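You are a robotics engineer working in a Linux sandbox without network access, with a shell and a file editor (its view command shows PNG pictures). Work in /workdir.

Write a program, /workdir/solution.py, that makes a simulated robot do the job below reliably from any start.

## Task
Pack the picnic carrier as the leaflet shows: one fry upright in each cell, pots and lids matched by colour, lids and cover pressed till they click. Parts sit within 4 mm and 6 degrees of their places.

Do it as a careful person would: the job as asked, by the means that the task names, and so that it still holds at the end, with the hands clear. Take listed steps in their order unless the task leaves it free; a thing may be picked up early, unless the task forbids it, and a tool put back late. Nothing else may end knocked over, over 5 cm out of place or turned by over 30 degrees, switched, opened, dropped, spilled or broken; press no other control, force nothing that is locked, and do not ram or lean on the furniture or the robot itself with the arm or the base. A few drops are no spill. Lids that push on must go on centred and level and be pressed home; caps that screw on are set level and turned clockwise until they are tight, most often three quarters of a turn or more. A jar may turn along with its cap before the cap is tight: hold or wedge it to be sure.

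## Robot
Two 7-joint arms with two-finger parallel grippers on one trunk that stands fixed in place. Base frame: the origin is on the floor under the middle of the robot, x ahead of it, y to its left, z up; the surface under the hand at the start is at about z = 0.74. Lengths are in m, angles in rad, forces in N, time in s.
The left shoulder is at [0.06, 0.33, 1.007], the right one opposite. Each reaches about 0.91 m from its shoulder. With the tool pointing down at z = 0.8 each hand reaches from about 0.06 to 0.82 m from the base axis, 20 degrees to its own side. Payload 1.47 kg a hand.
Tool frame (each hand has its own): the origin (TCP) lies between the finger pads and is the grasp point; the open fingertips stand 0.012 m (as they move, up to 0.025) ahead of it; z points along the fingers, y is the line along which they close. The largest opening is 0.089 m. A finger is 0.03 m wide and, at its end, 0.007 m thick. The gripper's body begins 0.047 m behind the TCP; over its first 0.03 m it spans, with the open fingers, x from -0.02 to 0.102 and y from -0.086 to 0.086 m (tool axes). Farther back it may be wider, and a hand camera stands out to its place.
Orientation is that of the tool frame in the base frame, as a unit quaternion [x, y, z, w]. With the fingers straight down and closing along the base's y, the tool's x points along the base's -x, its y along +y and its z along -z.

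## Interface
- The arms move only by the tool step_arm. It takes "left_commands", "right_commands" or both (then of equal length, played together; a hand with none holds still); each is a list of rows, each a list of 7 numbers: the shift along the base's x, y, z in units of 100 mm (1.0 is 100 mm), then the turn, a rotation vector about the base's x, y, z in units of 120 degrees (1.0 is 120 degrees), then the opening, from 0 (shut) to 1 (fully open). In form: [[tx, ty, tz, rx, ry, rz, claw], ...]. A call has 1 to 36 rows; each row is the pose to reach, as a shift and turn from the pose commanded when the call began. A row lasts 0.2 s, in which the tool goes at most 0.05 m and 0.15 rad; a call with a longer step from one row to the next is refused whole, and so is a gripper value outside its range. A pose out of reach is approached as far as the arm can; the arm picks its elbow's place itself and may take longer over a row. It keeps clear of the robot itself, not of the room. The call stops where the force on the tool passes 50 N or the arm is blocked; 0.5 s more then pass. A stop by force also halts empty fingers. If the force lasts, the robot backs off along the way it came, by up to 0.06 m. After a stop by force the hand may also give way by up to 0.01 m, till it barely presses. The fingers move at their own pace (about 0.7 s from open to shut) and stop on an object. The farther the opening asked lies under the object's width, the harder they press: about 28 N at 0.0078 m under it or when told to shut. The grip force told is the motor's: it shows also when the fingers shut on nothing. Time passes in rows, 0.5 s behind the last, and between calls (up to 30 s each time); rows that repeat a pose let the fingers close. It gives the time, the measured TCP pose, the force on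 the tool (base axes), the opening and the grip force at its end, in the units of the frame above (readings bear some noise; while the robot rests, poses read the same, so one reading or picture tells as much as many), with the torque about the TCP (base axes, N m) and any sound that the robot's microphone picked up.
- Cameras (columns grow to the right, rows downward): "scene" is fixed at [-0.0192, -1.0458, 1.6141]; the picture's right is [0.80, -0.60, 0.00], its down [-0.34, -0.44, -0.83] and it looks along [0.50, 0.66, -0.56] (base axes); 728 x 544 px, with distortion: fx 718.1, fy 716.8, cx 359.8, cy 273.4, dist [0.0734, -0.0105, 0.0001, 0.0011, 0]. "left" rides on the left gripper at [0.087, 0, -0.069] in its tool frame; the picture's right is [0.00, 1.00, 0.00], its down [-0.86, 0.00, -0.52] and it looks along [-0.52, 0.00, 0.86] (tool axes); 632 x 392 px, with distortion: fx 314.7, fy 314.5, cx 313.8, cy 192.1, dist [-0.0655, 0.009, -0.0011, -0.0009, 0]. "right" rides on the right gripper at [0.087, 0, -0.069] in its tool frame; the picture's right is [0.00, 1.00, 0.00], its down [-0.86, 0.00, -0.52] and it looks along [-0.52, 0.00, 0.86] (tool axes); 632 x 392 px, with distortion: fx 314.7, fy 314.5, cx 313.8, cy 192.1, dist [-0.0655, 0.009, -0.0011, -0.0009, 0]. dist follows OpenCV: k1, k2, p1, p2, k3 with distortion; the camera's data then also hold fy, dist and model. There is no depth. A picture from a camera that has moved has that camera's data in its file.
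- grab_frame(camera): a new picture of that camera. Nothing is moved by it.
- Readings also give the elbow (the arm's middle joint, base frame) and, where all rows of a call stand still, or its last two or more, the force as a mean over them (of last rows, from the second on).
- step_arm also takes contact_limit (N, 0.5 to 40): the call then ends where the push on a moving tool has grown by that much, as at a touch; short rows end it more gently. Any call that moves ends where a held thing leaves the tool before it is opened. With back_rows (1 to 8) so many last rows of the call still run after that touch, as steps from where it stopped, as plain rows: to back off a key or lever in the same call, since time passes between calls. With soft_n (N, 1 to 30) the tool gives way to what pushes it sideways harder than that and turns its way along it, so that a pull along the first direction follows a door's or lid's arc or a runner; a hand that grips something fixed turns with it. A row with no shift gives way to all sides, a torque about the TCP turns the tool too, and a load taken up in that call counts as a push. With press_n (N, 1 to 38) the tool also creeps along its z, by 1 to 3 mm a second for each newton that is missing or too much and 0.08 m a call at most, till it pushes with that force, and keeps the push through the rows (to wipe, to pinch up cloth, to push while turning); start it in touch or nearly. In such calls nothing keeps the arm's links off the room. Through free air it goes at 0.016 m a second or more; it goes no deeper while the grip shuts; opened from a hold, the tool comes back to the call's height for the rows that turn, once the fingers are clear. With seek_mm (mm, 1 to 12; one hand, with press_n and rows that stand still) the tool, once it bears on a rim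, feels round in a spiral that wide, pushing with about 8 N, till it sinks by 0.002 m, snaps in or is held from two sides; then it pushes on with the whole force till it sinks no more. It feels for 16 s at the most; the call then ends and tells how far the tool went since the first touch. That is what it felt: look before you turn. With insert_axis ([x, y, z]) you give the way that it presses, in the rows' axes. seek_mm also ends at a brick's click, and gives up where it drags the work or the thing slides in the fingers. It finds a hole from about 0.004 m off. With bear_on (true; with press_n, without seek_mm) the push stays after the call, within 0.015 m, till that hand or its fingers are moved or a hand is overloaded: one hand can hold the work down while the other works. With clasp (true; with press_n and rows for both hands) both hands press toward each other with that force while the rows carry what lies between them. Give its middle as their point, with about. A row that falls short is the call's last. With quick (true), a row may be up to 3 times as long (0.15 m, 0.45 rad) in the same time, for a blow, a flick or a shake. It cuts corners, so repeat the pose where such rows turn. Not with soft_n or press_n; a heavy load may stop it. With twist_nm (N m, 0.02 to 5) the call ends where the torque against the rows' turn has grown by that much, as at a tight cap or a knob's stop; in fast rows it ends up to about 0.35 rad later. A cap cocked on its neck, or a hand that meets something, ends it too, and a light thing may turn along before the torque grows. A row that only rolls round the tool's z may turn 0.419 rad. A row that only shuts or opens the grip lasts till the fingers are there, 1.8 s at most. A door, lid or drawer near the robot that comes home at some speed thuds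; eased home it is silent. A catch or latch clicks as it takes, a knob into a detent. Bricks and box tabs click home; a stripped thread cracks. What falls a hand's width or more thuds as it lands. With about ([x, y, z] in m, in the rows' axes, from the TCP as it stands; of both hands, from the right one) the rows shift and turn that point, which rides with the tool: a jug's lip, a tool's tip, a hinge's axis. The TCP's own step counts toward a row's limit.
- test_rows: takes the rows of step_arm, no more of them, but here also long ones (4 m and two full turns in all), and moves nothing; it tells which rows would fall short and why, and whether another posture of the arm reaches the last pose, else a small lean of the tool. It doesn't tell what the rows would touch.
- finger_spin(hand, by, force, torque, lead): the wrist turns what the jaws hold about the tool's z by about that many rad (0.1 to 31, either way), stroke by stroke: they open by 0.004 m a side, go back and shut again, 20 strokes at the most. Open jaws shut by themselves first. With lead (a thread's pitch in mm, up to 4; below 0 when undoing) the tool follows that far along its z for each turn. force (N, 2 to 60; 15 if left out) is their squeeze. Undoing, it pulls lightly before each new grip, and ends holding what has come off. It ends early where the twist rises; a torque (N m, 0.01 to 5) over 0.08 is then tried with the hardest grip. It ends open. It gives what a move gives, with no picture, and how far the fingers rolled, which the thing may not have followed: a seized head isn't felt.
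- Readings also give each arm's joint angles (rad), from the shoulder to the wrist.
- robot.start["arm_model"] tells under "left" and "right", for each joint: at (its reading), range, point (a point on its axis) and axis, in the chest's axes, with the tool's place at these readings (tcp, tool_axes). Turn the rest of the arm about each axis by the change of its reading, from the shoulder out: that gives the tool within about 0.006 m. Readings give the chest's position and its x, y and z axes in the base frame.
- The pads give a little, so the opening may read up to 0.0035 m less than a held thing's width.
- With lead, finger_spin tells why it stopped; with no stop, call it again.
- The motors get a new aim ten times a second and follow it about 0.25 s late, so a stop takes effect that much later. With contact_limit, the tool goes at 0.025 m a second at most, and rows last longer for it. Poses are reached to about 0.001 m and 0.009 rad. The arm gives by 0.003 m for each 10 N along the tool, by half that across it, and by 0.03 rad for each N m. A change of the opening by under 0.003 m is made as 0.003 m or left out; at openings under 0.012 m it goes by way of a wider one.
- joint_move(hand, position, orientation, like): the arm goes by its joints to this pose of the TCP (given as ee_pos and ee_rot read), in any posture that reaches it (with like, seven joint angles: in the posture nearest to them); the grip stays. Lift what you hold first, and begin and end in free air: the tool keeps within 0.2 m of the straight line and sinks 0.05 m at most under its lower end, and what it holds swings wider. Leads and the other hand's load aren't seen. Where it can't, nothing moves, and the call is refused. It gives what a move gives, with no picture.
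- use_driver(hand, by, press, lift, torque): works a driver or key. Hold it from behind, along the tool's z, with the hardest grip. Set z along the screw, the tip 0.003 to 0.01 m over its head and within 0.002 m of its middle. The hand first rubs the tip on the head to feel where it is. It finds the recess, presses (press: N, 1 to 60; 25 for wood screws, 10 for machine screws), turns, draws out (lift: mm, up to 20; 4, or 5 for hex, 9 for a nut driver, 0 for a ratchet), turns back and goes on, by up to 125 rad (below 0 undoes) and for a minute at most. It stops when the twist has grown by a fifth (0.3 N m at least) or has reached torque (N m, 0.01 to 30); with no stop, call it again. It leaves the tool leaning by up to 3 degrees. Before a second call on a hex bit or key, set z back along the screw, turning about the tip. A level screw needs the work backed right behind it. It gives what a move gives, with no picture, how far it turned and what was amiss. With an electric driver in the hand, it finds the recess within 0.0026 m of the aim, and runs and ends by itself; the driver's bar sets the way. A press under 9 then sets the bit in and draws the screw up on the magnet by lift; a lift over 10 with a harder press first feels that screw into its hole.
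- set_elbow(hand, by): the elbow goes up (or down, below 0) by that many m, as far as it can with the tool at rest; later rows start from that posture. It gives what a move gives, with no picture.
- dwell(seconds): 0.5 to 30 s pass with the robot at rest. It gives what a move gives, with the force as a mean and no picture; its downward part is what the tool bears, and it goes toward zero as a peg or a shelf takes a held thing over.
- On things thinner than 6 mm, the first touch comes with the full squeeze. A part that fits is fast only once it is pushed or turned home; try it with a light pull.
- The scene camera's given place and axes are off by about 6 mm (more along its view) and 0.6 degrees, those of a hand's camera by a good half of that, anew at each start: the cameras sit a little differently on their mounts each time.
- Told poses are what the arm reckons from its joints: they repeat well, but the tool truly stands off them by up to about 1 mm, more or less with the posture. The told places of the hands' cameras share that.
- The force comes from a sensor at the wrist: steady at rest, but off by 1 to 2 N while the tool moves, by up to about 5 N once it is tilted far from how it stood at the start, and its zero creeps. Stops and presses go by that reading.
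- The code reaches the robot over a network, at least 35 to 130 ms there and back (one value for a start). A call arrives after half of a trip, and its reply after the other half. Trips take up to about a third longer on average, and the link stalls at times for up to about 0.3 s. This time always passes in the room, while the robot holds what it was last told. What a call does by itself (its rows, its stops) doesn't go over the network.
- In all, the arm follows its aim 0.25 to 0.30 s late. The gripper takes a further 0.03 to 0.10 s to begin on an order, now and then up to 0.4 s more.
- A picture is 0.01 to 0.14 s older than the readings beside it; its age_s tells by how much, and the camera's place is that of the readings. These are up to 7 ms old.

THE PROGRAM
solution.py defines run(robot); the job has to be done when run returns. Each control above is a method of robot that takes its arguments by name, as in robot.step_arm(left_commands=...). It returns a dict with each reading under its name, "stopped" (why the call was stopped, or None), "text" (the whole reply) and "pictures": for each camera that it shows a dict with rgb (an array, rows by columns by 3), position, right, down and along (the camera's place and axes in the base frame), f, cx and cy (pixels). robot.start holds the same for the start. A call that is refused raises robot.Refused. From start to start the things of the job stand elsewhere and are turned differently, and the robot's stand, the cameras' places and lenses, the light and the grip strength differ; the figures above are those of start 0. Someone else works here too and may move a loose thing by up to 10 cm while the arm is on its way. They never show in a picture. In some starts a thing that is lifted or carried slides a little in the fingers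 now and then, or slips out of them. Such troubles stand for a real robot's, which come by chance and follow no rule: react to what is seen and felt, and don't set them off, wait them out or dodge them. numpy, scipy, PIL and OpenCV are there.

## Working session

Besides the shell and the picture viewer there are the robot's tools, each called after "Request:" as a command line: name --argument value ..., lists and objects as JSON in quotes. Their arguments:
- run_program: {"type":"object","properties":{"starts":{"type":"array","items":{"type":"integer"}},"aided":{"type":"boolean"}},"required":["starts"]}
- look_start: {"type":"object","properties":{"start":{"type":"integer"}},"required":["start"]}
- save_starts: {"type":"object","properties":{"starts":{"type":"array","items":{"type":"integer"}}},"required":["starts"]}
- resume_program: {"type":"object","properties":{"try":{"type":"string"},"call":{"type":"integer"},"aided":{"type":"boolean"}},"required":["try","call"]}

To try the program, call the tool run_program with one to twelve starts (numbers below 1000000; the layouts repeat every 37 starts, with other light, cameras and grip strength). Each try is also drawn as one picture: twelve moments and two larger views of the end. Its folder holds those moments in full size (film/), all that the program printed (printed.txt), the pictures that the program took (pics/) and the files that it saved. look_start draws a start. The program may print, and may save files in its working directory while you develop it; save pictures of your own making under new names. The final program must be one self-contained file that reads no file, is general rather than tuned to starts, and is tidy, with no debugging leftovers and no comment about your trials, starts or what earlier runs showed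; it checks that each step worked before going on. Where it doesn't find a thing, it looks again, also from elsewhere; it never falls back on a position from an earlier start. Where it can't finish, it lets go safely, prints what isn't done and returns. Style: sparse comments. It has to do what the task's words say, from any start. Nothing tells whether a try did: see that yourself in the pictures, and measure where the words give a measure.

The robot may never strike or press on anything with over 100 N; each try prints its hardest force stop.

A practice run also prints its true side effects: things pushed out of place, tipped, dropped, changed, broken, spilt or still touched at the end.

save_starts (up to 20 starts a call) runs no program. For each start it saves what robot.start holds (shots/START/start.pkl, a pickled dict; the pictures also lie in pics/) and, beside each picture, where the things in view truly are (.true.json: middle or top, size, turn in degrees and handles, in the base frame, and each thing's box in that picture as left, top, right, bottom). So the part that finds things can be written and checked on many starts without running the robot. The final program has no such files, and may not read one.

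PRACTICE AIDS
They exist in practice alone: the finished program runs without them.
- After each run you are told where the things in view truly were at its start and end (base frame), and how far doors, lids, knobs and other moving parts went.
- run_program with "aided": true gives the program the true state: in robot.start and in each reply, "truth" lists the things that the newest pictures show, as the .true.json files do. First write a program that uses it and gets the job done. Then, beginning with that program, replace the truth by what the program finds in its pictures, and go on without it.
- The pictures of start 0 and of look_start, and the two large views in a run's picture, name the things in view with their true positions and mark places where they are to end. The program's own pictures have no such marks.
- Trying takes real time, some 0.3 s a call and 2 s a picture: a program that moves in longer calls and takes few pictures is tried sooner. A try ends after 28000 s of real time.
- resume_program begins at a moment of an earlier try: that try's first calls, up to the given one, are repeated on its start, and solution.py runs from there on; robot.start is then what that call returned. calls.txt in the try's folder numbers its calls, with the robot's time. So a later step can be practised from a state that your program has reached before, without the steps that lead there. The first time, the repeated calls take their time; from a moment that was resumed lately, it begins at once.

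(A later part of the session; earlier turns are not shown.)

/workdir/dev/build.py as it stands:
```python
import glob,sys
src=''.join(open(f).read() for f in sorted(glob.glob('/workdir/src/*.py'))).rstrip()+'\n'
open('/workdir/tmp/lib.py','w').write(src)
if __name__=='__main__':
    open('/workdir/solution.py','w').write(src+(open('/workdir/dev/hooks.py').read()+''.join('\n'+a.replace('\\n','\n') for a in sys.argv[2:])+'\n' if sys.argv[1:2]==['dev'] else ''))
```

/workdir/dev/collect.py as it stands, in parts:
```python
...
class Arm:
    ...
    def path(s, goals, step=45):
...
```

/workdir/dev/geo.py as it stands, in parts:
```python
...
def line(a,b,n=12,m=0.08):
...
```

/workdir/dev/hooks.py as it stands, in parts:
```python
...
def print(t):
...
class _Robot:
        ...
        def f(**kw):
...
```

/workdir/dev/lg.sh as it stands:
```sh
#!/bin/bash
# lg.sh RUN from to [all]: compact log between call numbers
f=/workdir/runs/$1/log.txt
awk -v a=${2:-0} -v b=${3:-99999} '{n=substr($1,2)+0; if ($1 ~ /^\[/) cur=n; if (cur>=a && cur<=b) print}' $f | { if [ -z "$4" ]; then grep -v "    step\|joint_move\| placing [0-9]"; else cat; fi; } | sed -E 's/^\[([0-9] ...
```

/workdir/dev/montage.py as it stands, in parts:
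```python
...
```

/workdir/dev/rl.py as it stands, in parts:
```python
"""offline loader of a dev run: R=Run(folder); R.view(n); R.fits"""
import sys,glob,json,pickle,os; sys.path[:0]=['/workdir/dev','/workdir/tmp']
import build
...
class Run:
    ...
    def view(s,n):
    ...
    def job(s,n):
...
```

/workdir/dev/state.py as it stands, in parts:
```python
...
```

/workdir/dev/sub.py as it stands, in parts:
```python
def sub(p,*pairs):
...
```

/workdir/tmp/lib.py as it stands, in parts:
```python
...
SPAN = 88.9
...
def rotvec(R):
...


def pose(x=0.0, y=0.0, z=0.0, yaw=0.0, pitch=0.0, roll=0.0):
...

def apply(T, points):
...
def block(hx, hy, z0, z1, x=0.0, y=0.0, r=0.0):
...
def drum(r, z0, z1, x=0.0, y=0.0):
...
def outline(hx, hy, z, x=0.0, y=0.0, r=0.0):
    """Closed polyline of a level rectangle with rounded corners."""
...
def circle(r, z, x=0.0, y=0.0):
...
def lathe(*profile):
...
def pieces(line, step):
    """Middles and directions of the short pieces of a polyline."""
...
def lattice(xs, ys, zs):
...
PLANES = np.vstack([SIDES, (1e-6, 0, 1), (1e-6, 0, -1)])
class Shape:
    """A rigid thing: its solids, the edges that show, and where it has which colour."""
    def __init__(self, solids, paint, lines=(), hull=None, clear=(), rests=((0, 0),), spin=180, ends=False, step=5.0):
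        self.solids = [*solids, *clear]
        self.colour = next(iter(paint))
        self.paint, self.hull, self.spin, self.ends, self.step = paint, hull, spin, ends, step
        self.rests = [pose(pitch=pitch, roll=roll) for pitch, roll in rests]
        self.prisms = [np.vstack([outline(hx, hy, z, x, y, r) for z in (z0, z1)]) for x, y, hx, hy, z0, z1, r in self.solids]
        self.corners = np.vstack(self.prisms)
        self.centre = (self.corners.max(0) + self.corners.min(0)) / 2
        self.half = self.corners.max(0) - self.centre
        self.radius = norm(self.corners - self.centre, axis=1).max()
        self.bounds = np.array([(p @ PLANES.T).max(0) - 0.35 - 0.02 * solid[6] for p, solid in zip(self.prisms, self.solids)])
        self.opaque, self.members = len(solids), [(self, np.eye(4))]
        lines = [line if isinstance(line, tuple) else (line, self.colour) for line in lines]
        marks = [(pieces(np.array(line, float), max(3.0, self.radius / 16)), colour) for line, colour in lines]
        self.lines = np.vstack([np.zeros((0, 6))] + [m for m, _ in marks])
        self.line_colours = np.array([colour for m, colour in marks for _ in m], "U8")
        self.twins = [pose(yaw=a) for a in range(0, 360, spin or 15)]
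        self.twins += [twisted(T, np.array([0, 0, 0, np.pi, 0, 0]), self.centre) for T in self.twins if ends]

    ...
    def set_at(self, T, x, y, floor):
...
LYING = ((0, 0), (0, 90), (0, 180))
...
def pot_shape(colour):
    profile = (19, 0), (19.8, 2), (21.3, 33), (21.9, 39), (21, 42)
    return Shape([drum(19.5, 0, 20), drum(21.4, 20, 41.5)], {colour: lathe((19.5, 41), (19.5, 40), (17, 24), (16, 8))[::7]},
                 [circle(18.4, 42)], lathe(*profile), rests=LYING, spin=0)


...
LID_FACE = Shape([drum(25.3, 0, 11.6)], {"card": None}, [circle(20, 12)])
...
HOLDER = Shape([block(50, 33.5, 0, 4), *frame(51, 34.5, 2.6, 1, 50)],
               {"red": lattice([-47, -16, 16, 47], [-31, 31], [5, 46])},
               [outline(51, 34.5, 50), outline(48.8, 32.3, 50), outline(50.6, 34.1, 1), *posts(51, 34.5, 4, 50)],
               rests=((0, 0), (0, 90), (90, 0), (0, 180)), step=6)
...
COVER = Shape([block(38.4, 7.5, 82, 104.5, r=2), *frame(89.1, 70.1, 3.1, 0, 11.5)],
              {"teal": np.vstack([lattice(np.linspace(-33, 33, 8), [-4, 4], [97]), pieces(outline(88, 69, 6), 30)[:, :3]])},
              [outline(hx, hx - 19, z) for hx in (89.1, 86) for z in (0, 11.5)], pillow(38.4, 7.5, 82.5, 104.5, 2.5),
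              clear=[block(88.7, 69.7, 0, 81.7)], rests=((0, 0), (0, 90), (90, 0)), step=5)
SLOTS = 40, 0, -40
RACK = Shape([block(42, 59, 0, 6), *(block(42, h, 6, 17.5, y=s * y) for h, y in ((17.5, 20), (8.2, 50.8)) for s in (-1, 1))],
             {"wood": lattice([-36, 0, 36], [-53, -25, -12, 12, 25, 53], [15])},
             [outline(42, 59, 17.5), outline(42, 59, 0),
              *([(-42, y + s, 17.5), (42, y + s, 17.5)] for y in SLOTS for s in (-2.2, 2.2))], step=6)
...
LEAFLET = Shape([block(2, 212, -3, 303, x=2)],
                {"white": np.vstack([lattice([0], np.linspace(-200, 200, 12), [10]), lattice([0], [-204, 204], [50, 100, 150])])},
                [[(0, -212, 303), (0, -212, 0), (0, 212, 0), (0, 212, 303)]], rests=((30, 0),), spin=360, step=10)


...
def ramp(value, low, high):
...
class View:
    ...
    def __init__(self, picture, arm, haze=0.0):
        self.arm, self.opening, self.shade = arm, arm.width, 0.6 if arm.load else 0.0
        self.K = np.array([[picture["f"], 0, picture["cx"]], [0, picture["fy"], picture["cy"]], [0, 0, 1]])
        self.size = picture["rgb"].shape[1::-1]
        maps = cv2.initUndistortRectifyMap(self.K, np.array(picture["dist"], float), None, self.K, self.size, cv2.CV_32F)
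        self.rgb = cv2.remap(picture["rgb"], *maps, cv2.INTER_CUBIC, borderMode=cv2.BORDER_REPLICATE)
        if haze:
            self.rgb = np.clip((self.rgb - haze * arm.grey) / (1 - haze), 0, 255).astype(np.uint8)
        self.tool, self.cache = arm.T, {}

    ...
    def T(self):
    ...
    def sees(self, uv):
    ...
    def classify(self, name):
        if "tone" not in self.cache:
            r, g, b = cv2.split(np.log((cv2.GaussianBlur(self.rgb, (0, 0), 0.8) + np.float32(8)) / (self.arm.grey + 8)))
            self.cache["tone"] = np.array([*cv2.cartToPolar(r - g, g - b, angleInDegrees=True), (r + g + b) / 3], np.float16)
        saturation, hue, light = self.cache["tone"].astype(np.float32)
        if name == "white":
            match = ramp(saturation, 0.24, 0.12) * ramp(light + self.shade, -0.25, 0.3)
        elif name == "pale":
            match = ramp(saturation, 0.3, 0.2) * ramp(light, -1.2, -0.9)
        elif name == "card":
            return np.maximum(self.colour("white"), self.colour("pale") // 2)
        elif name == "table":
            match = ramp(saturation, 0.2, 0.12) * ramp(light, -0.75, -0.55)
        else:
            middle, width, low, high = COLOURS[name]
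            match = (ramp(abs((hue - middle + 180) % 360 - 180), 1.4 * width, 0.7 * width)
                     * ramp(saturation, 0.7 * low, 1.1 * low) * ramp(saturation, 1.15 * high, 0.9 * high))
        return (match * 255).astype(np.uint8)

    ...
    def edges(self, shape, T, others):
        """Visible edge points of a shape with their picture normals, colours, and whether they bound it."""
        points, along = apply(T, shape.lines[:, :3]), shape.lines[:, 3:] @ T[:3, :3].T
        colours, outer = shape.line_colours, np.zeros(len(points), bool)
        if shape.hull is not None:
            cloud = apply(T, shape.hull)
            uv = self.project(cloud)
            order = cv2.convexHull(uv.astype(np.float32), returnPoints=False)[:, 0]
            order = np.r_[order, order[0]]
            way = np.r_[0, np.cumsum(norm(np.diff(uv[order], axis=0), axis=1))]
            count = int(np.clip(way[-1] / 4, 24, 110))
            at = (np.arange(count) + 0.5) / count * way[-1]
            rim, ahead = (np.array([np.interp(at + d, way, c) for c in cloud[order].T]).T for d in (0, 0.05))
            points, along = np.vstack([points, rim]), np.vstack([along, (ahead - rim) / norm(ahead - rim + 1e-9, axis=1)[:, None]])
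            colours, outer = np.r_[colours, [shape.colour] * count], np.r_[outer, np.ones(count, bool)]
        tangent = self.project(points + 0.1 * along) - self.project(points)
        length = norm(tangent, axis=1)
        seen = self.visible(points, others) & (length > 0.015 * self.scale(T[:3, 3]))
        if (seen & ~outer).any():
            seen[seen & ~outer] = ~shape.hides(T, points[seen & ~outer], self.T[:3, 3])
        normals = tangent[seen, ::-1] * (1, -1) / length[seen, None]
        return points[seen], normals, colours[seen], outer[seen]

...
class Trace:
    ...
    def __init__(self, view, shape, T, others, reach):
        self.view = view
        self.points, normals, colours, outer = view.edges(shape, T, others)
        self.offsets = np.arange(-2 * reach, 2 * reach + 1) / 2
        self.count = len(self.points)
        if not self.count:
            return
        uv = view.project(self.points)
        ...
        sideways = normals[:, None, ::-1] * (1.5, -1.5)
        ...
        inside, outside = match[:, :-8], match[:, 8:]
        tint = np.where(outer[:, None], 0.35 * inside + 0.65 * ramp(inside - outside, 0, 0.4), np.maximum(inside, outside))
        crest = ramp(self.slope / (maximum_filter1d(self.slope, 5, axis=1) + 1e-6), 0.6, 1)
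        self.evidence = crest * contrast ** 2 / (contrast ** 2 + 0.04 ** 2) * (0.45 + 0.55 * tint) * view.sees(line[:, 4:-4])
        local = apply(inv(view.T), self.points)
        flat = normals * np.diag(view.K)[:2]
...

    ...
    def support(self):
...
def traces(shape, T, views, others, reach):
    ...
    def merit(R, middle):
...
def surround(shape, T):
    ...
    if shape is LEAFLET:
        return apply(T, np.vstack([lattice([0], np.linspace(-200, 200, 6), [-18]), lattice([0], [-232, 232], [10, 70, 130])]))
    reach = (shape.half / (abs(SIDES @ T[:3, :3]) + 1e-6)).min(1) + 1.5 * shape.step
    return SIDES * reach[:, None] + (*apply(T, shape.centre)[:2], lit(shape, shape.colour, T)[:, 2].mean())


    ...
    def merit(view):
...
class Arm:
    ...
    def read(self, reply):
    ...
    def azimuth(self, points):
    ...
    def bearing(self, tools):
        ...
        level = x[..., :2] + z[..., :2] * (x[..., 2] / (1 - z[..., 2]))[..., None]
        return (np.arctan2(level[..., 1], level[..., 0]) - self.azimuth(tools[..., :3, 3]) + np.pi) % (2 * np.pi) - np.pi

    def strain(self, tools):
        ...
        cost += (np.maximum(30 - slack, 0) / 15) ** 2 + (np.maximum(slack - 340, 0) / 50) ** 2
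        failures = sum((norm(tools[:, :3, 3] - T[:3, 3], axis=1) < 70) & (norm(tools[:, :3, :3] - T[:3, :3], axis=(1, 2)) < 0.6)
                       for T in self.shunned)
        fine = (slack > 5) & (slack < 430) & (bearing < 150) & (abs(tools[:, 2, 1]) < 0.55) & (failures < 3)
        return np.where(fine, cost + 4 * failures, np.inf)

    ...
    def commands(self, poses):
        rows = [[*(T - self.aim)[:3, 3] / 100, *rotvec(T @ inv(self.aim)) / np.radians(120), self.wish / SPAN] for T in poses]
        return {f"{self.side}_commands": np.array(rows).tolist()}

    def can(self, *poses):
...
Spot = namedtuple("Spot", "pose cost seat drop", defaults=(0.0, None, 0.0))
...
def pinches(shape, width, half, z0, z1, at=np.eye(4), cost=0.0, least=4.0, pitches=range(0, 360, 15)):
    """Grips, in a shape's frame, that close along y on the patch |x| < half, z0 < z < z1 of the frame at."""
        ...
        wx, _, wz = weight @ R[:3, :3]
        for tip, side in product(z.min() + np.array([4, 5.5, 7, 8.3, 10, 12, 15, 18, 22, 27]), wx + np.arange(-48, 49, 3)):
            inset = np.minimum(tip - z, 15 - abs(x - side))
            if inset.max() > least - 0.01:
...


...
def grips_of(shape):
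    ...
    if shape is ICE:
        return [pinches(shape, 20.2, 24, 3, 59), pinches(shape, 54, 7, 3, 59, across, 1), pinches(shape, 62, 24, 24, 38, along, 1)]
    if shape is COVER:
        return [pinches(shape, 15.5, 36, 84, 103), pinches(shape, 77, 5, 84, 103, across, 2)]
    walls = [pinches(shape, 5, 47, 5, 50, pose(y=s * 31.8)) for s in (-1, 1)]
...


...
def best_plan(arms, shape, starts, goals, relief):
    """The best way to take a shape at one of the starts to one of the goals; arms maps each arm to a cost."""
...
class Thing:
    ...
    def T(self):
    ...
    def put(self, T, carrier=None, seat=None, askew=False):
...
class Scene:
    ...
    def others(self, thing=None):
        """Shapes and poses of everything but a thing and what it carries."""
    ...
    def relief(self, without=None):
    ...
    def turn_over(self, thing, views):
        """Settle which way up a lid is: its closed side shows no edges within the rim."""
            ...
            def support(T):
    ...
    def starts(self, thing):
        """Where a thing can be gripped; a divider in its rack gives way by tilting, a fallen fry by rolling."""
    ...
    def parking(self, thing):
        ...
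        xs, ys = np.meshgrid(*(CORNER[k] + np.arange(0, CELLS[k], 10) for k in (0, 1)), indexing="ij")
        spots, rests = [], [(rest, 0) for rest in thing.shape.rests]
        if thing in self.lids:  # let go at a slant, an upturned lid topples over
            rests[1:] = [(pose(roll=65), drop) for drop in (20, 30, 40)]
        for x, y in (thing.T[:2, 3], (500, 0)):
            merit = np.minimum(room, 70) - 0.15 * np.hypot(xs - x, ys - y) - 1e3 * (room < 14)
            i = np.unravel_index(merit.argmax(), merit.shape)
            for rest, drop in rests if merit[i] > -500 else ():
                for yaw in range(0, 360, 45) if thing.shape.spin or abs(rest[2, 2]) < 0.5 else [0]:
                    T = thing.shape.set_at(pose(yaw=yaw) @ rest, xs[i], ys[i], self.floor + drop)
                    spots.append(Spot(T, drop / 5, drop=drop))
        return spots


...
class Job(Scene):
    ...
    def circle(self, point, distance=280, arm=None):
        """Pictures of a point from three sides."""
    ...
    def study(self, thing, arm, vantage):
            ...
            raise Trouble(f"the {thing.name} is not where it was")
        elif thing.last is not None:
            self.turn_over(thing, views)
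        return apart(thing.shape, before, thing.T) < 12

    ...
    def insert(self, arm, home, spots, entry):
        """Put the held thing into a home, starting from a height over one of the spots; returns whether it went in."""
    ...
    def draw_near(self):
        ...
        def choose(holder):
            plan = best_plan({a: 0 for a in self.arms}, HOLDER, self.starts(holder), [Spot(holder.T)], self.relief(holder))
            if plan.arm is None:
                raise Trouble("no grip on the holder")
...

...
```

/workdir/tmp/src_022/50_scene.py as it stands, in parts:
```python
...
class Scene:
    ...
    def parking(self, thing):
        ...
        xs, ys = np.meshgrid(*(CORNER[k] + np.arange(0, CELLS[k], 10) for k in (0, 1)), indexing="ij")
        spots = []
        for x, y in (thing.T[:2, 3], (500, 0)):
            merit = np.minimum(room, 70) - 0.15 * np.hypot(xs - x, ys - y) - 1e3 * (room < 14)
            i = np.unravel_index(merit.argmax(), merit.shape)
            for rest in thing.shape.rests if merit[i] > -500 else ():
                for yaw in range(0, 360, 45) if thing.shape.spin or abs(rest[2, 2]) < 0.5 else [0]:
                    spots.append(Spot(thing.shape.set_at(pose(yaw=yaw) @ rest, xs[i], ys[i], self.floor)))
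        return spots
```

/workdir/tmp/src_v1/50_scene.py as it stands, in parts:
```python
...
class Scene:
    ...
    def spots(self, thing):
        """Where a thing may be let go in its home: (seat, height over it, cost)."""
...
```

View /workdir/tmp/o.png

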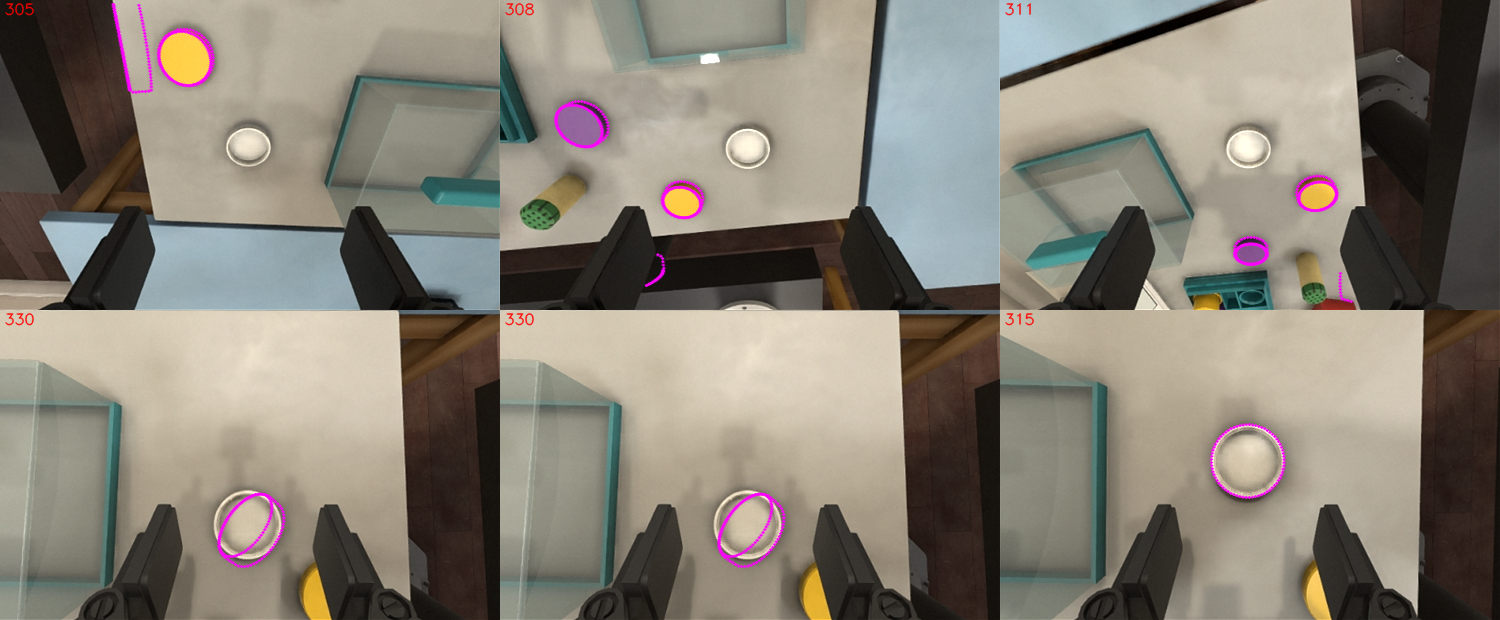

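```bash
cd /workdir && cat dev/sub.py && python - <<'E'
import sys; sys.path.insert(0,'dev')
from sub import sub
sub('50','''        spots, rests = [], [(rest, 0) for rest in thing.shape.rests]
        if thing in self.lids:  # let go at a slant, an upturned lid topples over
            rests[1:] = [(pose(roll=65), drop) for drop in (20, 30, 40)]
''','''        spots = []
''','''            for rest, drop in rests if merit[i] > -500 else ():''','''            for rest in thing.shape.rests if merit[i] > -500 else ():''',
'''                    T = thing.shape.set_at(pose(yaw=yaw) @ rest, xs[i], ys[i], self.floor + drop)
                    spots.append(Spot(T, drop / 5, drop=drop))
''','''                    spots.append(Spot(thing.shape.set_at(pose(yaw=yaw) @ rest, xs[i], ys[i], self.floor)))
''')
sub('60','''        elif thing.last is not None:
            self.turn_over''','''        elif thing.last is not None and abs(thing.T[2, 2]) > 0.7:
            self.turn_over''')
E
python dev/res.py 021_start1 302 'STOP_AFTER="white lid"; MAX_TROUBLE=3' 'def AFTER(s): s.lids[0].lose()'
```

```text
def sub(p,*pairs):
    p=p if '/' in p else __import__('glob').glob('/workdir/src/'+p+'*')[0]
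    s=open(p).read()
    for a,b in zip(pairs[::2],pairs[1::2]):
        assert s.count(a)==1,(p,a,s.count(a))
        s=s.replace(a,b)
    open(p,'w').write(s)
resume at call 301 right None
```

Request:
resume_program --try "021_start1" --call 301 --aided true

```text
start 1: the program ran to its end; ended at 879 s after 151 calls; force stops 0; side effects: none; picture: runs/029_start1/film.png
truly, at the start (base frame, m): carrier base middle [0.533, -0.048, 0.754], turned -98.0 degrees; mayonnaise pot middle [0.424, -0.294, 0.761], turned -79.0 degrees; horseradish pot middle [0.43, -0.433, 0.761], turned -113.0 degrees; mustard pot middle [0.567, -0.208, 0.761], turned -85.0 degrees; ice pack middle [0.362, 0.225, 0.771], turned -64.0 degrees; parmesan shaker middle [0.38, -0.14, 0.773], turned 112.0 degrees; fry holder middle [0.37, 0.042, 0.765], turned -118.0 degrees; long divider middle [0.555, 0.118, 0.771], turned -89.0 degrees; short divider middle [0.515, 0.117, 0.771], turned -89.0 degrees; short divider middle [0.475, 0.117, 0.771], turned -89.0 degrees; zucchini fry middle [0.562, 0.343, 0.762], turned -77.0 degrees; zucchini fry middle [0.569, 0.302, 0.762], turned -84.0 degrees; zucchini fry middle [0.577, 0.253, 0.762], turned -78.0 degrees; zucchini fry middle [0.667, 0.364, 0.762], turned -82.0 degrees; zucchini fry middle [0.676, 0.315, 0.762], turned -76.0 degrees; zucchini fry middle [0.683, 0.272, 0.762], turned -80.0 degrees
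truly, at the end (base frame, m): carrier base middle [0.534, -0.048, 0.754], turned -98.0 degrees; mayonnaise pot middle [0.578, 0.001, 0.767], turned -56.0 degrees; horseradish pot middle [0.571, -0.053, 0.767], turned -27.0 degrees; mustard pot middle [0.564, -0.108, 0.767], turned -63.0 degrees; ice pack middle [0.362, 0.225, 0.771], turned -64.0 degrees; parmesan shaker middle [0.38, -0.14, 0.773], turned 112.0 degrees; fry holder middle [0.37, 0.042, 0.765], turned -118.0 degrees; long divider middle [0.555, 0.118, 0.771], turned -89.0 degrees; short divider middle [0.515, 0.117, 0.771], turned -89.0 degrees; short divider middle [0.475, 0.117, 0.771], turned -89.0 degrees; zucchini fry middle [0.562, 0.343, 0.762], turned -77.0 degrees; zucchini fry middle [0.569, 0.302, 0.762], turned -84.0 degrees; zucchini fry middle [0.577, 0.253, 0.762], turned -78.0 degrees; zucchini fry middle [0.667, 0.364, 0.762], turned -82.0 degrees; zucchini fry middle [0.676, 0.315, 0.762], turned -76.0 degrees; zucchini fry middle [0.683, 0.272, 0.762], turned -80.0 degrees
328 the white lid is not where it was
389 the white lid does not sit right
```

```bash
cd /workdir && W=220 dev/lg.sh 029_start1 300 420 | grep -v "search\|refit [py]" | head -60
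```

```text
301 PACK white lid None
301 RECOVER white lid
311 RECOVERED (410.5 -370.1 754.4 yaw 0.1 tilt 180.0)
311 plan right cost 9.5 w 50 pick[4.0 lean 60 bear -85 slack 310 open 65] place[1.0 lean -30 bear -79 slack 323 open 59 seat None drop 0.0] PARK (410.0 -385.8 767.7 yaw 45.0 tilt 90.0)
315 refit whitelid q 0.92 d [-0.9 -0.1 0.2] err [-0.3 1.7 2.3]
315 refit whitelid q 0.92 d [0 0 0.2] err [-0.4 1.7 2.3]
315 plan right cost 9.5 w 50 pick[4.0 lean 60 bear -85 slack 310 open 65] place[1.0 lean -30 bear -79 slack 323 open 59 seat None drop 0.0] PARK (410.0 -385.8 767.7 yaw 45.0 tilt 90.0)
318 descend short -0.6
319 took w 49.6 q [0 0.5 0.5 2.4 -1.1 1.4 2.9]
322 descend short 5.4
323 plan right cost 7.7 w 50 pick[2.3 lean 45 bear -83 slack 345 open 65] place[2.9 lean -45 bear -100 slack 117 open 59 seat 0 drop 3]
328 refit whitelid q 0.14 d [0.9 -0.2 0] 
328 refit whitelid q 0.13 d [0.2 -0.2 0] r [0 0 0.5] 
328 TROUBLE the white lid is not where it was
329 RECOVER white lid
339 RECOVERED (411.2 -351.7 754.3 yaw 0.5 tilt 180.0)
339 plan right cost 9.5 w 50 pick[1.0 lean -30 bear 79 slack 327 open 65] place[4.0 lean 60 bear 102 slack 251 open 59 seat None drop 0.0] PARK (410.0 -385.8 767.7 yaw -135.0 tilt 90.0)
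343 refit whitelid q 0.55 d [-0.4 -3 0] err [-0.1 -3.7 2.2]
343 refit whitelid q 0.54 d [0 -0.1 0] err [-0.1 -3.8 2.2]
343 plan right cost 9.5 w 50 pick[1.0 lean -30 bear 79 slack 328 open 65] place[4.1 lean 60 bear 102 slack 251 open 59 seat None drop 0.0] PARK (410.0 -385.8 767.7 yaw -135.0 tilt 90.0)
346 descend short -0.5
347 took w 50.9 q [0.2 0.2 0 2.5 -0.7 0.8 -0.6]
350 descend short 0.5
351 plan right cost 8.3 w 50 pick[2.3 lean -45 bear 97 slack 346 open 65] place[2.9 lean 45 bear 66 slack 164 open 59 seat 0 drop 3]
358 refit whitelid q 0.42 d [0.3 2.4 0] err [0.3 -0.6 2.7]
358 refit whitelid q 0.67 d [0 -0.1 0.1] err [0.3 -1 2.7]
358 plan right cost 8.1 w 50 pick[2.3 lean 45 bear 99 slack 297 open 65] place[3.4 lean -45 bear -100 slack 117 open 59 seat 0 drop 3]
362 refit whitelid q 0.69 d [0 -0.2 0] err [0.3 -1.2 2.7]
362 refit whitelid q 0.69 d [0 0 0] err [0.3 -1.2 2.7]
362 plan right cost 8.1 w 50 pick[2.3 lean 45 bear 99 slack 297 open 65] place[3.4 lean -45 bear -100 slack 117 open 59 seat 0 drop 3]
365 descend short 0.5
366 took w 50.6 q [-0.3 0.3 -0.2 2.3 0.8 1.1 -2.7]
371 grip whitelid q 0.61 d [-0.1 0 -0.3] r [0 0.7 0] 
371 grip whitelid q 0.49 d [10.9 0 9.7] r [0 -7.7 0] 
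371 refit BASE q 0.73 d [0.7 -1.9 -0.2] r [0 0 -0.3] err [0.2 -2.6 2.1]
371 refit whitepot q 0.74 d [0 0 0] err [1 -2.4 1.9]
373 descend short -0.4
375 grip whitelid q 0.49 d [-0.1 0 -0.2] r [0 0.7 0] 
375 grip whitelid q 0.68 d [8.6 0 7.9] 
375 refit BASE q 0.61 d [-0.5 0.1 -0.4] err [-0.3 -2.5 1.9]
375 refit whitepot q 0.52 d [0 -0.1 0] err [0.6 -2.4 1.6]
376 descend short 7.8
379 grip whitelid q 0.27 d [-0.1 0 -0.3] r [0 0.7 0] 
379 grip whitelid q 0.66 d [8.9 0 7.5] 
379 refit BASE q 0.61 d [-0.1 0 -0.1] err [-0.4 -2.5 2.2]
379 refit whitepot q 0.23 d [0.1 0 0] err [0.6 -2.3 2]
380 descend short 0.2
381 insert True
385 descend short 24.5
386 press 24 proud -2.5 clicks [0, 0]
388 descend short 34.3
389 press 34 proud -2.7 clicks [0, 0]
389 TROUBLE the white lid does not sit right
390 RECOVER white lid
400 refit BASE q 0.78 d [0.7 2.5 -0.1] r [0 0 0.4] err [0.3 0 2.3]
400 refit RACK q 0.76 d [1.2 -0.5 0] 
400 RECOVERED (585.0 4.3 804.1 yaw 1.8 tilt 175.0)
400 plan left cost 10.1 w 50 pick[4.4 lean 57 bear 62 slack 156 open 65] place[2.2 lean -30 bear -2 slack 242 open 59 seat None drop 0.0] PARK (405.8 340.0 767.7 yaw 135.0 tilt 90.0)
417 refit BASE q 0.86 d [-0.2 0 0.1] err [0.1 0 0.8]
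417 refit RACK q 0.75 d [0 0 -0] 
```

```bash
cd /workdir && W=220 dev/lg.sh 029_start1 417 470 | grep -v "search\|refit [pyBR]" | head -30;  python dev/rl.py 029_start1 3 500 328:f 343:f 358:f 362:f 371:grip 375:grip 379:grip 397:f 417:f
```

```text
417 refit whitelid q 0.63 d [-0.9 0.4 -3.2] r [-0.2 -1.3 -0.1] 
417 refit whitelid q 0.64 d [0 0 -0.1] r [-0.1 -0.4 0] 
417 plan left cost 9.6 w 50 pick[4.3 lean 58 bear 63 slack 159 open 65] place[2.4 lean -30 bear -2 slack 241 open 59 seat None drop 0.0] PARK (405.8 340.0 766.1 yaw 135.0 tilt 90.0)
420 descend short 0.2
421 took w 50.9 q [1 0.7 -0.2 1.7 -1.2 1 2.3]
425 descend short 6.3
426 plan right cost 8.9 w 50 pick[2.5 lean 45 bear -64 slack 32 open 65] place[3.1 lean -45 bear -100 slack 115 open 59 seat 0 drop 3]
433 refit whitelid q 0.71 d [-1.3 0.4 0] r [0 0 1.8] 
433 refit ICE q 0.83 d [-0.1 0.4 -0.1] r [0 0 -1.6] err [-1 0.8 2.3]
433 refit whitelid q 0.70 d [0 0 0] r [0 0 0.4] 
433 plan right cost 7.9 w 50 pick[2.3 lean 45 bear -62 slack 40 open 65] place[2.9 lean -45 bear -100 slack 116 open 59 seat 0 drop 3]
436 descend short -0.3
437 took w 50.6 q [-1.4 -1.3 2.2 1.1 0.2 0.8 1.4]
442 grip whitelid q 0.52 d [0 0 -0.4] 
442 grip whitelid q 0.46 d [7.1 0 -1.6] r [0 -19.2 0] 
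442 refit whitepot q 0.64 d [0 -0.1 0] err [-0.1 -2.5 1.6]
443 descend short 0.5
444 insert True
448 descend short 24.8
449 press 24 proud -2.2 clicks [0, 1]
452 refit whitepot q 0.73 d [-0.4 -0.4 0] err [0.1 0.3 2]
452 refit whitelid q 0.74 d [-0.1 -0.1 0] 
452 inspect white lid 1.00 local (0.0 -0.1 34.0 yaw 165.0 tilt 0.0) 
452 ABORT
452 END
```

View /workdir/tmp/o.png

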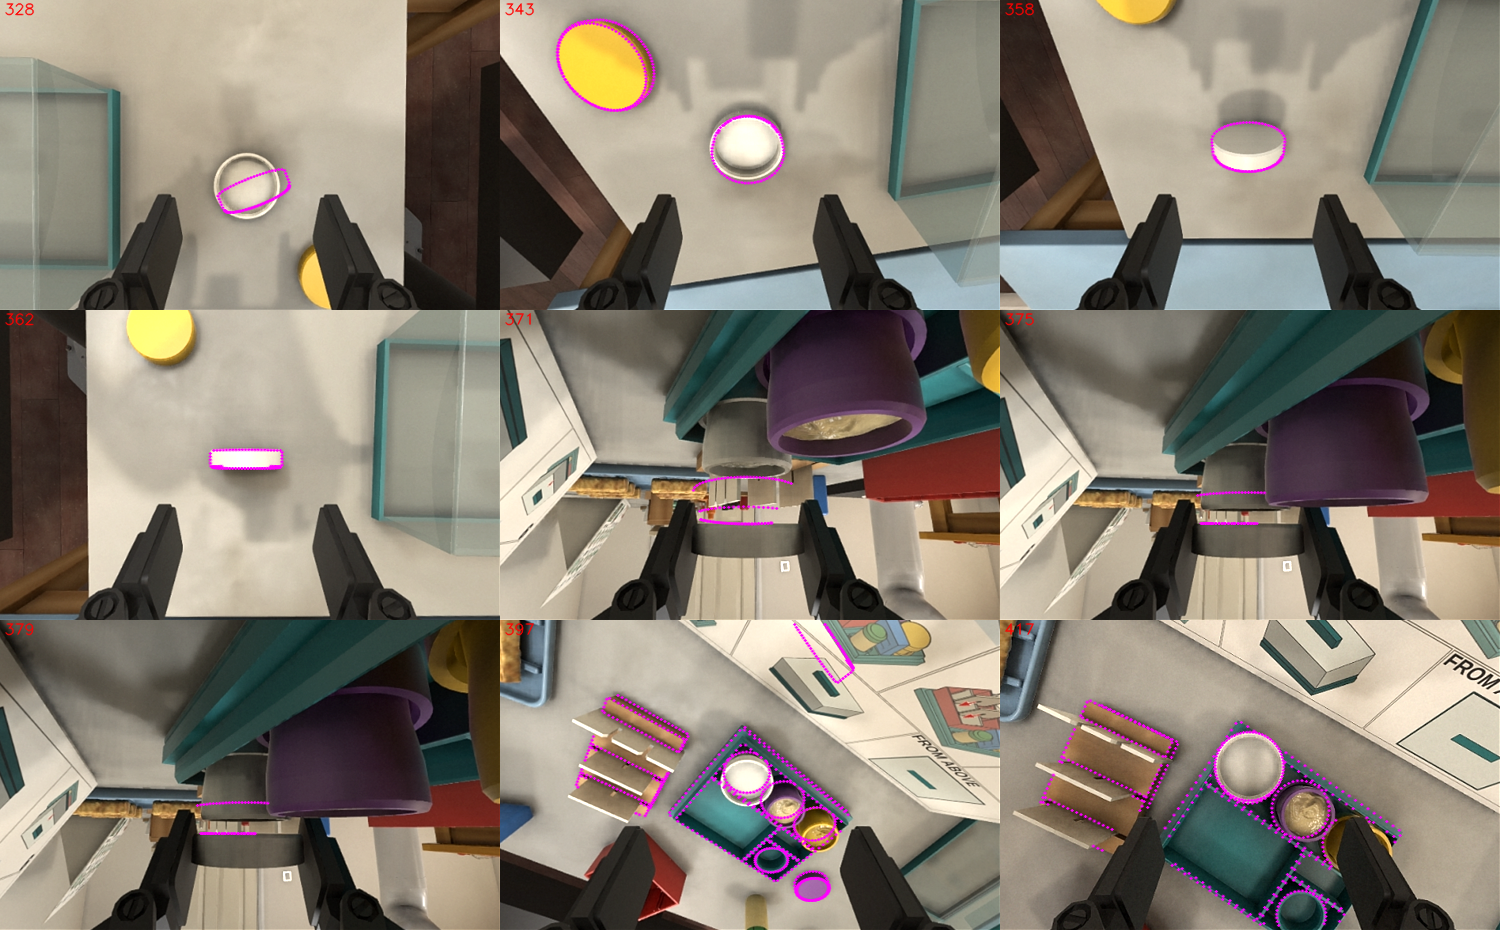

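```bash
cd /workdir && python - <<'E'
import sys; sys.path.insert(0,'dev')
from sub import sub
sub('60','''        elif thing.last is not None and abs(thing.T[2, 2]) > 0.7:
''','''        elif thing.last is not None:
''')
sub('50','''            return sum((t.support() - 0.1).sum() for t in traces(LID_FACE, T, views, self.others(thing), 0))

        if thing in self.lids:
''','''            return sum((t.support() - 0.1).sum() for t in traces(LID_FACE, T, facing, self.others(thing), 0))

        if thing in self.lids:
            eyes = [apply(inv(thing.T), view.T[:3, 3]) for view in views]
            facing = [view for view, eye in zip(views, eyes) if abs(eye[2]) > 0.4 * norm(eye)]
''')
E
python dev/build.py dev; cat > tmp/v3.py <<'E'
import sys; sys.path[:0]=['/workdir/dev']
from rl import *
R=Run('029_start1')
for n,m in ((358,362),(362,371),(433,442),(343,343),(417,417)):
    j=R.job(n); lid=j.lids[0]
    F=[f for f in R.fits if n in f['views'] and f['shape']=='whitelid'][-1]
    for flip in 0,180:
        lid.put(F['U']@pose(z=12*(flip>0),roll=flip)); a=lid.T[:3,2].copy(); j.turn_over(lid,[R.view(n)]); print(n,flip,a,lid.T[:3,2], R.view(n).T[:3,3]-lid.centre)
E
python tmp/v3.py
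```

```text
358 0 [ 0. -1. -0.] [-0.  1.  0.] [  0.7  87.7 153.6]
358 180 [-0.  1.  0.] [-0.  1.  0.] [  0.7  87.7 153.6]
362 0 [ 0. -1.  0.] [ 0. -1.  0.] [  0.3   0.9 177.6]
362 180 [-0.  1. -0.] [-0.  1. -0.] [  0.3   1.3 177.6]
433 0 [-1. -0.  0.] [-1. -0.  0.] [  1.7  -1.8 175.3]
433 180 [ 1.  0. -0.] [ 1.  0. -0.] [  2.1  -1.7 175.3]
343 0 [ 0.  0. -1.] [ 0.  0. -1.] [ 23.8  90.3 153.6]
343 180 [-0. -0.  1.] [ 0.  0. -1.] [ 23.8  90.3 153.6]
417 0 [-0.1  0.  -1. ] [-0.1  0.  -1. ] [ -0.4   0.6 188.3]
417 180 [ 0.1 -0.   1. ] [-0.1  0.  -1. ] [ -0.4   0.6 188.3]
```

```bash
cd /workdir && python - <<'E'
import sys; sys.path.insert(0,'dev')
from sub import sub
sub('60','z=-6 * (stop.spot.drop < 8))','z=-6)')
E
cat dev/build.py; awk 'length>120{print FILENAME":"FNR": "length}' src/*.py; python -m pyflakes --version; python -m pycodestyle --version
```

```text
import glob,sys
src=''.join(open(f).read() for f in sorted(glob.glob('/workdir/src/*.py'))).rstrip()+'\n'
open('/workdir/tmp/lib.py','w').write(src)
if __name__=='__main__':
    open('/workdir/solution.py','w').write(src+(open('/workdir/dev/hooks.py').read()+''.join('\n'+a.replace('\\n','\n') for a in sys.argv[2:])+'\n' if sys.argv[1:2]==['dev'] else ''))
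src/10_geometry.py:137: 125
src/10_geometry.py:142: 126
src/10_geometry.py:218: 124
src/10_geometry.py:260: 124
src/10_geometry.py:264: 125
src/10_geometry.py:274: 130
src/20_vision.py:29: 121
src/20_vision.py:71: 125
src/20_vision.py:107: 131
src/20_vision.py:154: 123
src/20_vision.py:156: 125
src/20_vision.py:344: 126
src/30_arm.py:57: 121
src/30_arm.py:65: 128
src/30_arm.py:100: 126
src/40_plan.py:57: 123
src/40_plan.py:93: 131
src/60_job.py:490: 123
python3.13: No module named pyflakes
python3.13: No module named pycodestyle
```

```bash
cd /workdir && cp -r src tmp/src_bak1 && python - <<'E'
import sys; sys.path.insert(0,'dev')
from sub import sub
sub('10',
'''        self.prisms = [np.vstack([outline(hx, hy, z, x, y, r) for z in (z0, z1)]) for x, y, hx, hy, z0, z1, r in self.solids]
''','''        self.prisms = [np.vstack([outline(hx, hy, z, x, y, r) for z in (z0, z1)])
                       for x, y, hx, hy, z0, z1, r in self.solids]
''',
'''        self.bounds = np.array([(p @ PLANES.T).max(0) - 0.35 - 0.02 * solid[6] for p, solid in zip(self.prisms, self.solids)])
''','''        self.bounds = np.array([(prism @ PLANES.T).max(0) - 0.35 - 0.02 * solid[6]
                                for prism, solid in zip(self.prisms, self.solids)])
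''',
'''    return Shape([drum(19.5, 0, 20), drum(21.4, 20, 41.5)], {colour: lathe((19.5, 41), (19.5, 40), (17, 24), (16, 8))[::7]},
                 [circle(18.4, 42)], lathe(*profile), rests=LYING, spin=0)
''','''    paint = lathe((19.5, 41), (19.5, 40), (17, 24), (16, 8))[::7]
    return Shape([drum(19.5, 0, 20), drum(21.4, 20, 41.5)], {colour: paint}, [circle(18.4, 42)], lathe(*profile),
                 rests=LYING, spin=0)
''',
'''              {"teal": np.vstack([lattice(np.linspace(-33, 33, 8), [-4, 4], [97]), pieces(outline(88, 69, 6), 30)[:, :3]])},
''','''              {"teal": np.vstack([lattice(np.linspace(-33, 33, 8), [-4, 4], [97]),
                                  pieces(outline(88, 69, 6), 30)[:, :3]])},
''',
'''RACK = Shape([block(42, 59, 0, 6), *(block(42, h, 6, 17.5, y=s * y) for h, y in ((17.5, 20), (8.2, 50.8)) for s in (-1, 1))],
''','''RACK = Shape([block(42, 59, 0, 6),
              *(block(42, h, 6, 17.5, y=s * y) for h, y in ((17.5, 20), (8.2, 50.8)) for s in (-1, 1))],
''',
'''lattice([0], np.linspace(-200, 200, 12), [10]), lattice([0], [-204, 204], [50, 100, 150])])},
''','''lattice([0], np.linspace(-200, 200, 12), [10]),
                                     lattice([0], [-204, 204], [50, 100, 150])])},
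''')
sub('20',
'''        maps = cv2.initUndistortRectifyMap(self.K, np.array(picture["dist"], float), None, self.K, self.size, cv2.CV_32F)
''','''        lens = np.array(picture["dist"], float)
        maps = cv2.initUndistortRectifyMap(self.K, lens, None, self.K, self.size, cv2.CV_32F)
''',
'''            self.cache["tone"] = np.array([*cv2.cartToPolar(r - g, g - b, angleInDegrees=True), (r + g + b) / 3], np.float16)
''','''            tint = cv2.cartToPolar(r - g, g - b, angleInDegrees=True)
            self.cache["tone"] = np.array([*tint, (r + g + b) / 3], np.float16)
''',
'''            points, along = np.vstack([points, rim]), np.vstack([along, (ahead - rim) / norm(ahead - rim + 1e-9, axis=1)[:, None]])
''','''            points = np.vstack([points, rim])
            along = np.vstack([along, (ahead - rim) / norm(ahead - rim + 1e-9, axis=1)[:, None]])
''',
'''        tint = np.where(outer[:, None], 0.35 * inside + 0.65 * ramp(inside - outside, 0, 0.4), np.maximum(inside, outside))
''','''        border = 0.35 * inside + 0.65 * ramp(inside - outside, 0, 0.4)
        tint = np.where(outer[:, None], border, np.maximum(inside, outside))
''',
'''        self.evidence = crest * contrast ** 2 / (contrast ** 2 + 0.04 ** 2) * (0.45 + 0.55 * tint) * view.sees(line[:, 4:-4])
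''','''        sharp = contrast ** 2 / (contrast ** 2 + 0.04 ** 2)
        self.evidence = crest * sharp * (0.45 + 0.55 * tint) * view.sees(line[:, 4:-4])
''',
'''        return apply(T, np.vstack([lattice([0], np.linspace(-200, 200, 6), [-18]), lattice([0], [-232, 232], [10, 70, 130])]))
''','''        return apply(T, np.vstack([lattice([0], np.linspace(-200, 200, 6), [-18]),
                                   lattice([0], [-232, 232], [10, 70, 130])]))
''')
sub('30',
'''        return (np.arctan2(level[..., 1], level[..., 0]) - self.azimuth(tools[..., :3, 3]) + np.pi) % (2 * np.pi) - np.pi
''','''        turn = np.arctan2(level[..., 1], level[..., 0]) - self.azimuth(tools[..., :3, 3])
        return (turn + np.pi) % (2 * np.pi) - np.pi
''',
'''        failures = sum((norm(tools[:, :3, 3] - T[:3, 3], axis=1) < 70) & (norm(tools[:, :3, :3] - T[:3, :3], axis=(1, 2)) < 0.6)
                       for T in self.shunned)
''','''        failures = sum((norm(tools[:, :3, 3] - T[:3, 3], axis=1) < 70)
                       & (norm(tools[:, :3, :3] - T[:3, :3], axis=(1, 2)) < 0.6) for T in self.shunned)
''',
'''        rows = [[*(T - self.aim)[:3, 3] / 100, *rotvec(T @ inv(self.aim)) / np.radians(120), self.wish / SPAN] for T in poses]
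''','''        rows = [[*(T - self.aim)[:3, 3] / 100, *rotvec(T @ inv(self.aim)) / np.radians(120), self.wish / SPAN]
                for T in poses]
''')
sub('40',
'''        for tip, side in product(z.min() + np.array([4, 5.5, 7, 8.3, 10, 12, 15, 18, 22, 27]), wx + np.arange(-48, 49, 3)):
''','''        tips = z.min() + np.array([4, 5.5, 7, 8.3, 10, 12, 15, 18, 22, 27])
        for tip, side in product(tips, wx + np.arange(-48, 49, 3)):
''',
'''        return [pinches(shape, 20.2, 24, 3, 59), pinches(shape, 54, 7, 3, 59, across, 1), pinches(shape, 62, 24, 24, 38, along, 1)]
''','''        return [pinches(shape, 20.2, 24, 3, 59), pinches(shape, 54, 7, 3, 59, across, 1),
                pinches(shape, 62, 24, 24, 38, along, 1)]
''')
sub('60',
'''            plan = best_plan({a: 0 for a in self.arms}, HOLDER, self.starts(holder), [Spot(holder.T)], self.relief(holder))
''','''            arms = dict.fromkeys(self.arms, 0)
            plan = best_plan(arms, HOLDER, self.starts(holder), [Spot(holder.T)], self.relief(holder))
''')
E
awk 'length>120{print FILENAME":"FNR": "length}' src/*.py; python dev/build.py dev; cat > dev/unused.py <<'E'
import ast,re,collections
s=open('/workdir/tmp/lib.py').read(); t=ast.parse(s)
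words=collections.Counter(re.findall(r'[A-Za-z_]\w*',s))
for n in ast.walk(t):
    if isinstance(n,(ast.FunctionDef,ast.ClassDef)) and words[n.name]<2: print('unused def',n.name)
    if isinstance(n,(ast.Import,ast.ImportFrom)):
        for a in n.names:
            if words[a.asname or a.name]<2: print('unused import',a.name)
    if isinstance(n,ast.Attribute) and isinstance(n.ctx,ast.Store) and words[n.attr]<2: print('unused attr',n.attr)
    if isinstance(n,ast.FunctionDef):
        st={x.id for x in ast.walk(n) if isinstance(x,ast.Name) and isinstance(x.ctx,ast.Store)}|{a.arg for a in n.args.args}
        ld={x.id for x in ast.walk(n) if isinstance(x,ast.Name) and isinstance(x.ctx,ast.Load)}
        if st-ld-{'_','self'}: print(n.name,st-ld-{'_','self'})
for n in t.body:
    if isinstance(n,ast.Assign):
        for x in ast.walk(n):
            if isinstance(x,ast.Name) and isinstance(x.ctx,ast.Store) and words[x.id]<2: print('unused const',x.id)
E
python dev/unused.py; cat dev/cases.py | head -40; cat dev/ev.sh
```

```text
unused def run
hover {'thing'}
"""first searches after a drop: cases(prefixes, word) yields (label, job, thing, views, true centre)"""
import sys,time,re; sys.path.insert(0,'/workdir/dev')
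from rl import *
KEY={'fry':'zucchini fry','white pot':'mayonnaise pot','purple pot':'horseradish pot','yellow pot':'mustard pot','white lid':'white pot lid','purple lid':'purple pot lid','yellow lid':'yellow pot lid','shaker':'shaker','holder':'holder','cover':'cover'}
def cases(pres,word='',only=None,after=('left the fingers',)):
    for f in sorted(g for p in pres for g in glob.glob('/workdir/runs/%s*/log.txt'%p)):
        R=None; last=''
        for l in open(f):
            if 'TROUBLE' in l: last=l
            m=re.search(r'^\[(\d+) \d+s\] RECOVER (.*)',l)
            if m and word in m[2] and any(a in last for a in after):
                last=''; R=R or Run(os.path.dirname(f)); ns=[n for n in sorted(R.meta) if n>int(m[1])][:3]; name=m[2].strip()
                if len(ns)<3: continue
                label='%s:%d'%(os.path.basename(R.folder),ns[-1])
                if only and not any(o in label for o in only): continue
                j=R.job(ns[-1]); t=next(t for t in j.things if t.name==name and t.T is None); views=[R.view(n) for n in ns]
                C=views[1].T; t.last=C[:3,3]+C[:3,2]*(j.floor+20-C[2,3])/C[2,2]
                known=[o.centre for o in j.things if o.name==name and o.T is not None]
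                tr=[u for n in ns for u in R.meta[n]['truth'] or [] if 'centre' in u and KEY.get(name,name) in u['name'] and all(norm(np.array(u['centre'])*1000-k)>9 for k in known)]
                yield label,j,t,views,(tr[-1] if tr else None)
if __name__=='__main__':
    ims=[]
    for label,j,t,views,tr in cases(sys.argv[1].split(','),sys.argv[2],sys.argv[3:]):
        t0=time.time(); j.update(views,t.last); q=j.relocate(t,views,around(t.last,190))
        print(label,t.name,'q %.2f'%q,show(t.T) if q else '','seat %s'%t.seat if t.seat is not None else 'rack' if t.carrier is j.rack else '','| err %.1f tilt %s'%(norm(t.centre-np.array(tr['centre'])*1000) if q else -1,tr.get('tilt')) if tr else '','%.0fs'%(time.time()-t0),flush=True)
        if q: ims.append(np.hstack([draw(v,[(t.shape,t.T)],j.others(t),crop=True,size=140,text=label[9:]) for v in views]))
    if ims:
        ims+=[ims[0]*0]*(-len(ims)%3); cv2.imwrite('/workdir/tmp/o.png',np.vstack([np.hstack(ims[i:i+3]) for i in range(0,len(ims),3)]))
#!/bin/bash
# ev.sh RUN from to : events only
W=${W:-135} /workdir/dev/lg.sh $1 $2 $3 | grep -v "refit BASE\|refit HOLDER\|refit RACK\|refit TRAY\|search.*q 0.[0123]\|descend\|RECOVER \|placing end\|test:" | sed -E 's/ bear -?[0-9]+//g; s/ open [0-9]+//g'
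```

```bash
cd /workdir && python - <<'E'
import sys; sys.path.insert(0,'dev')
from sub import sub
sub('60','''or None."""
        thing = arm.load
''','''or None."""
''')
E
python dev/build.py dev 'MAX_TROUBLE=12'
```

```text
(no output)
```

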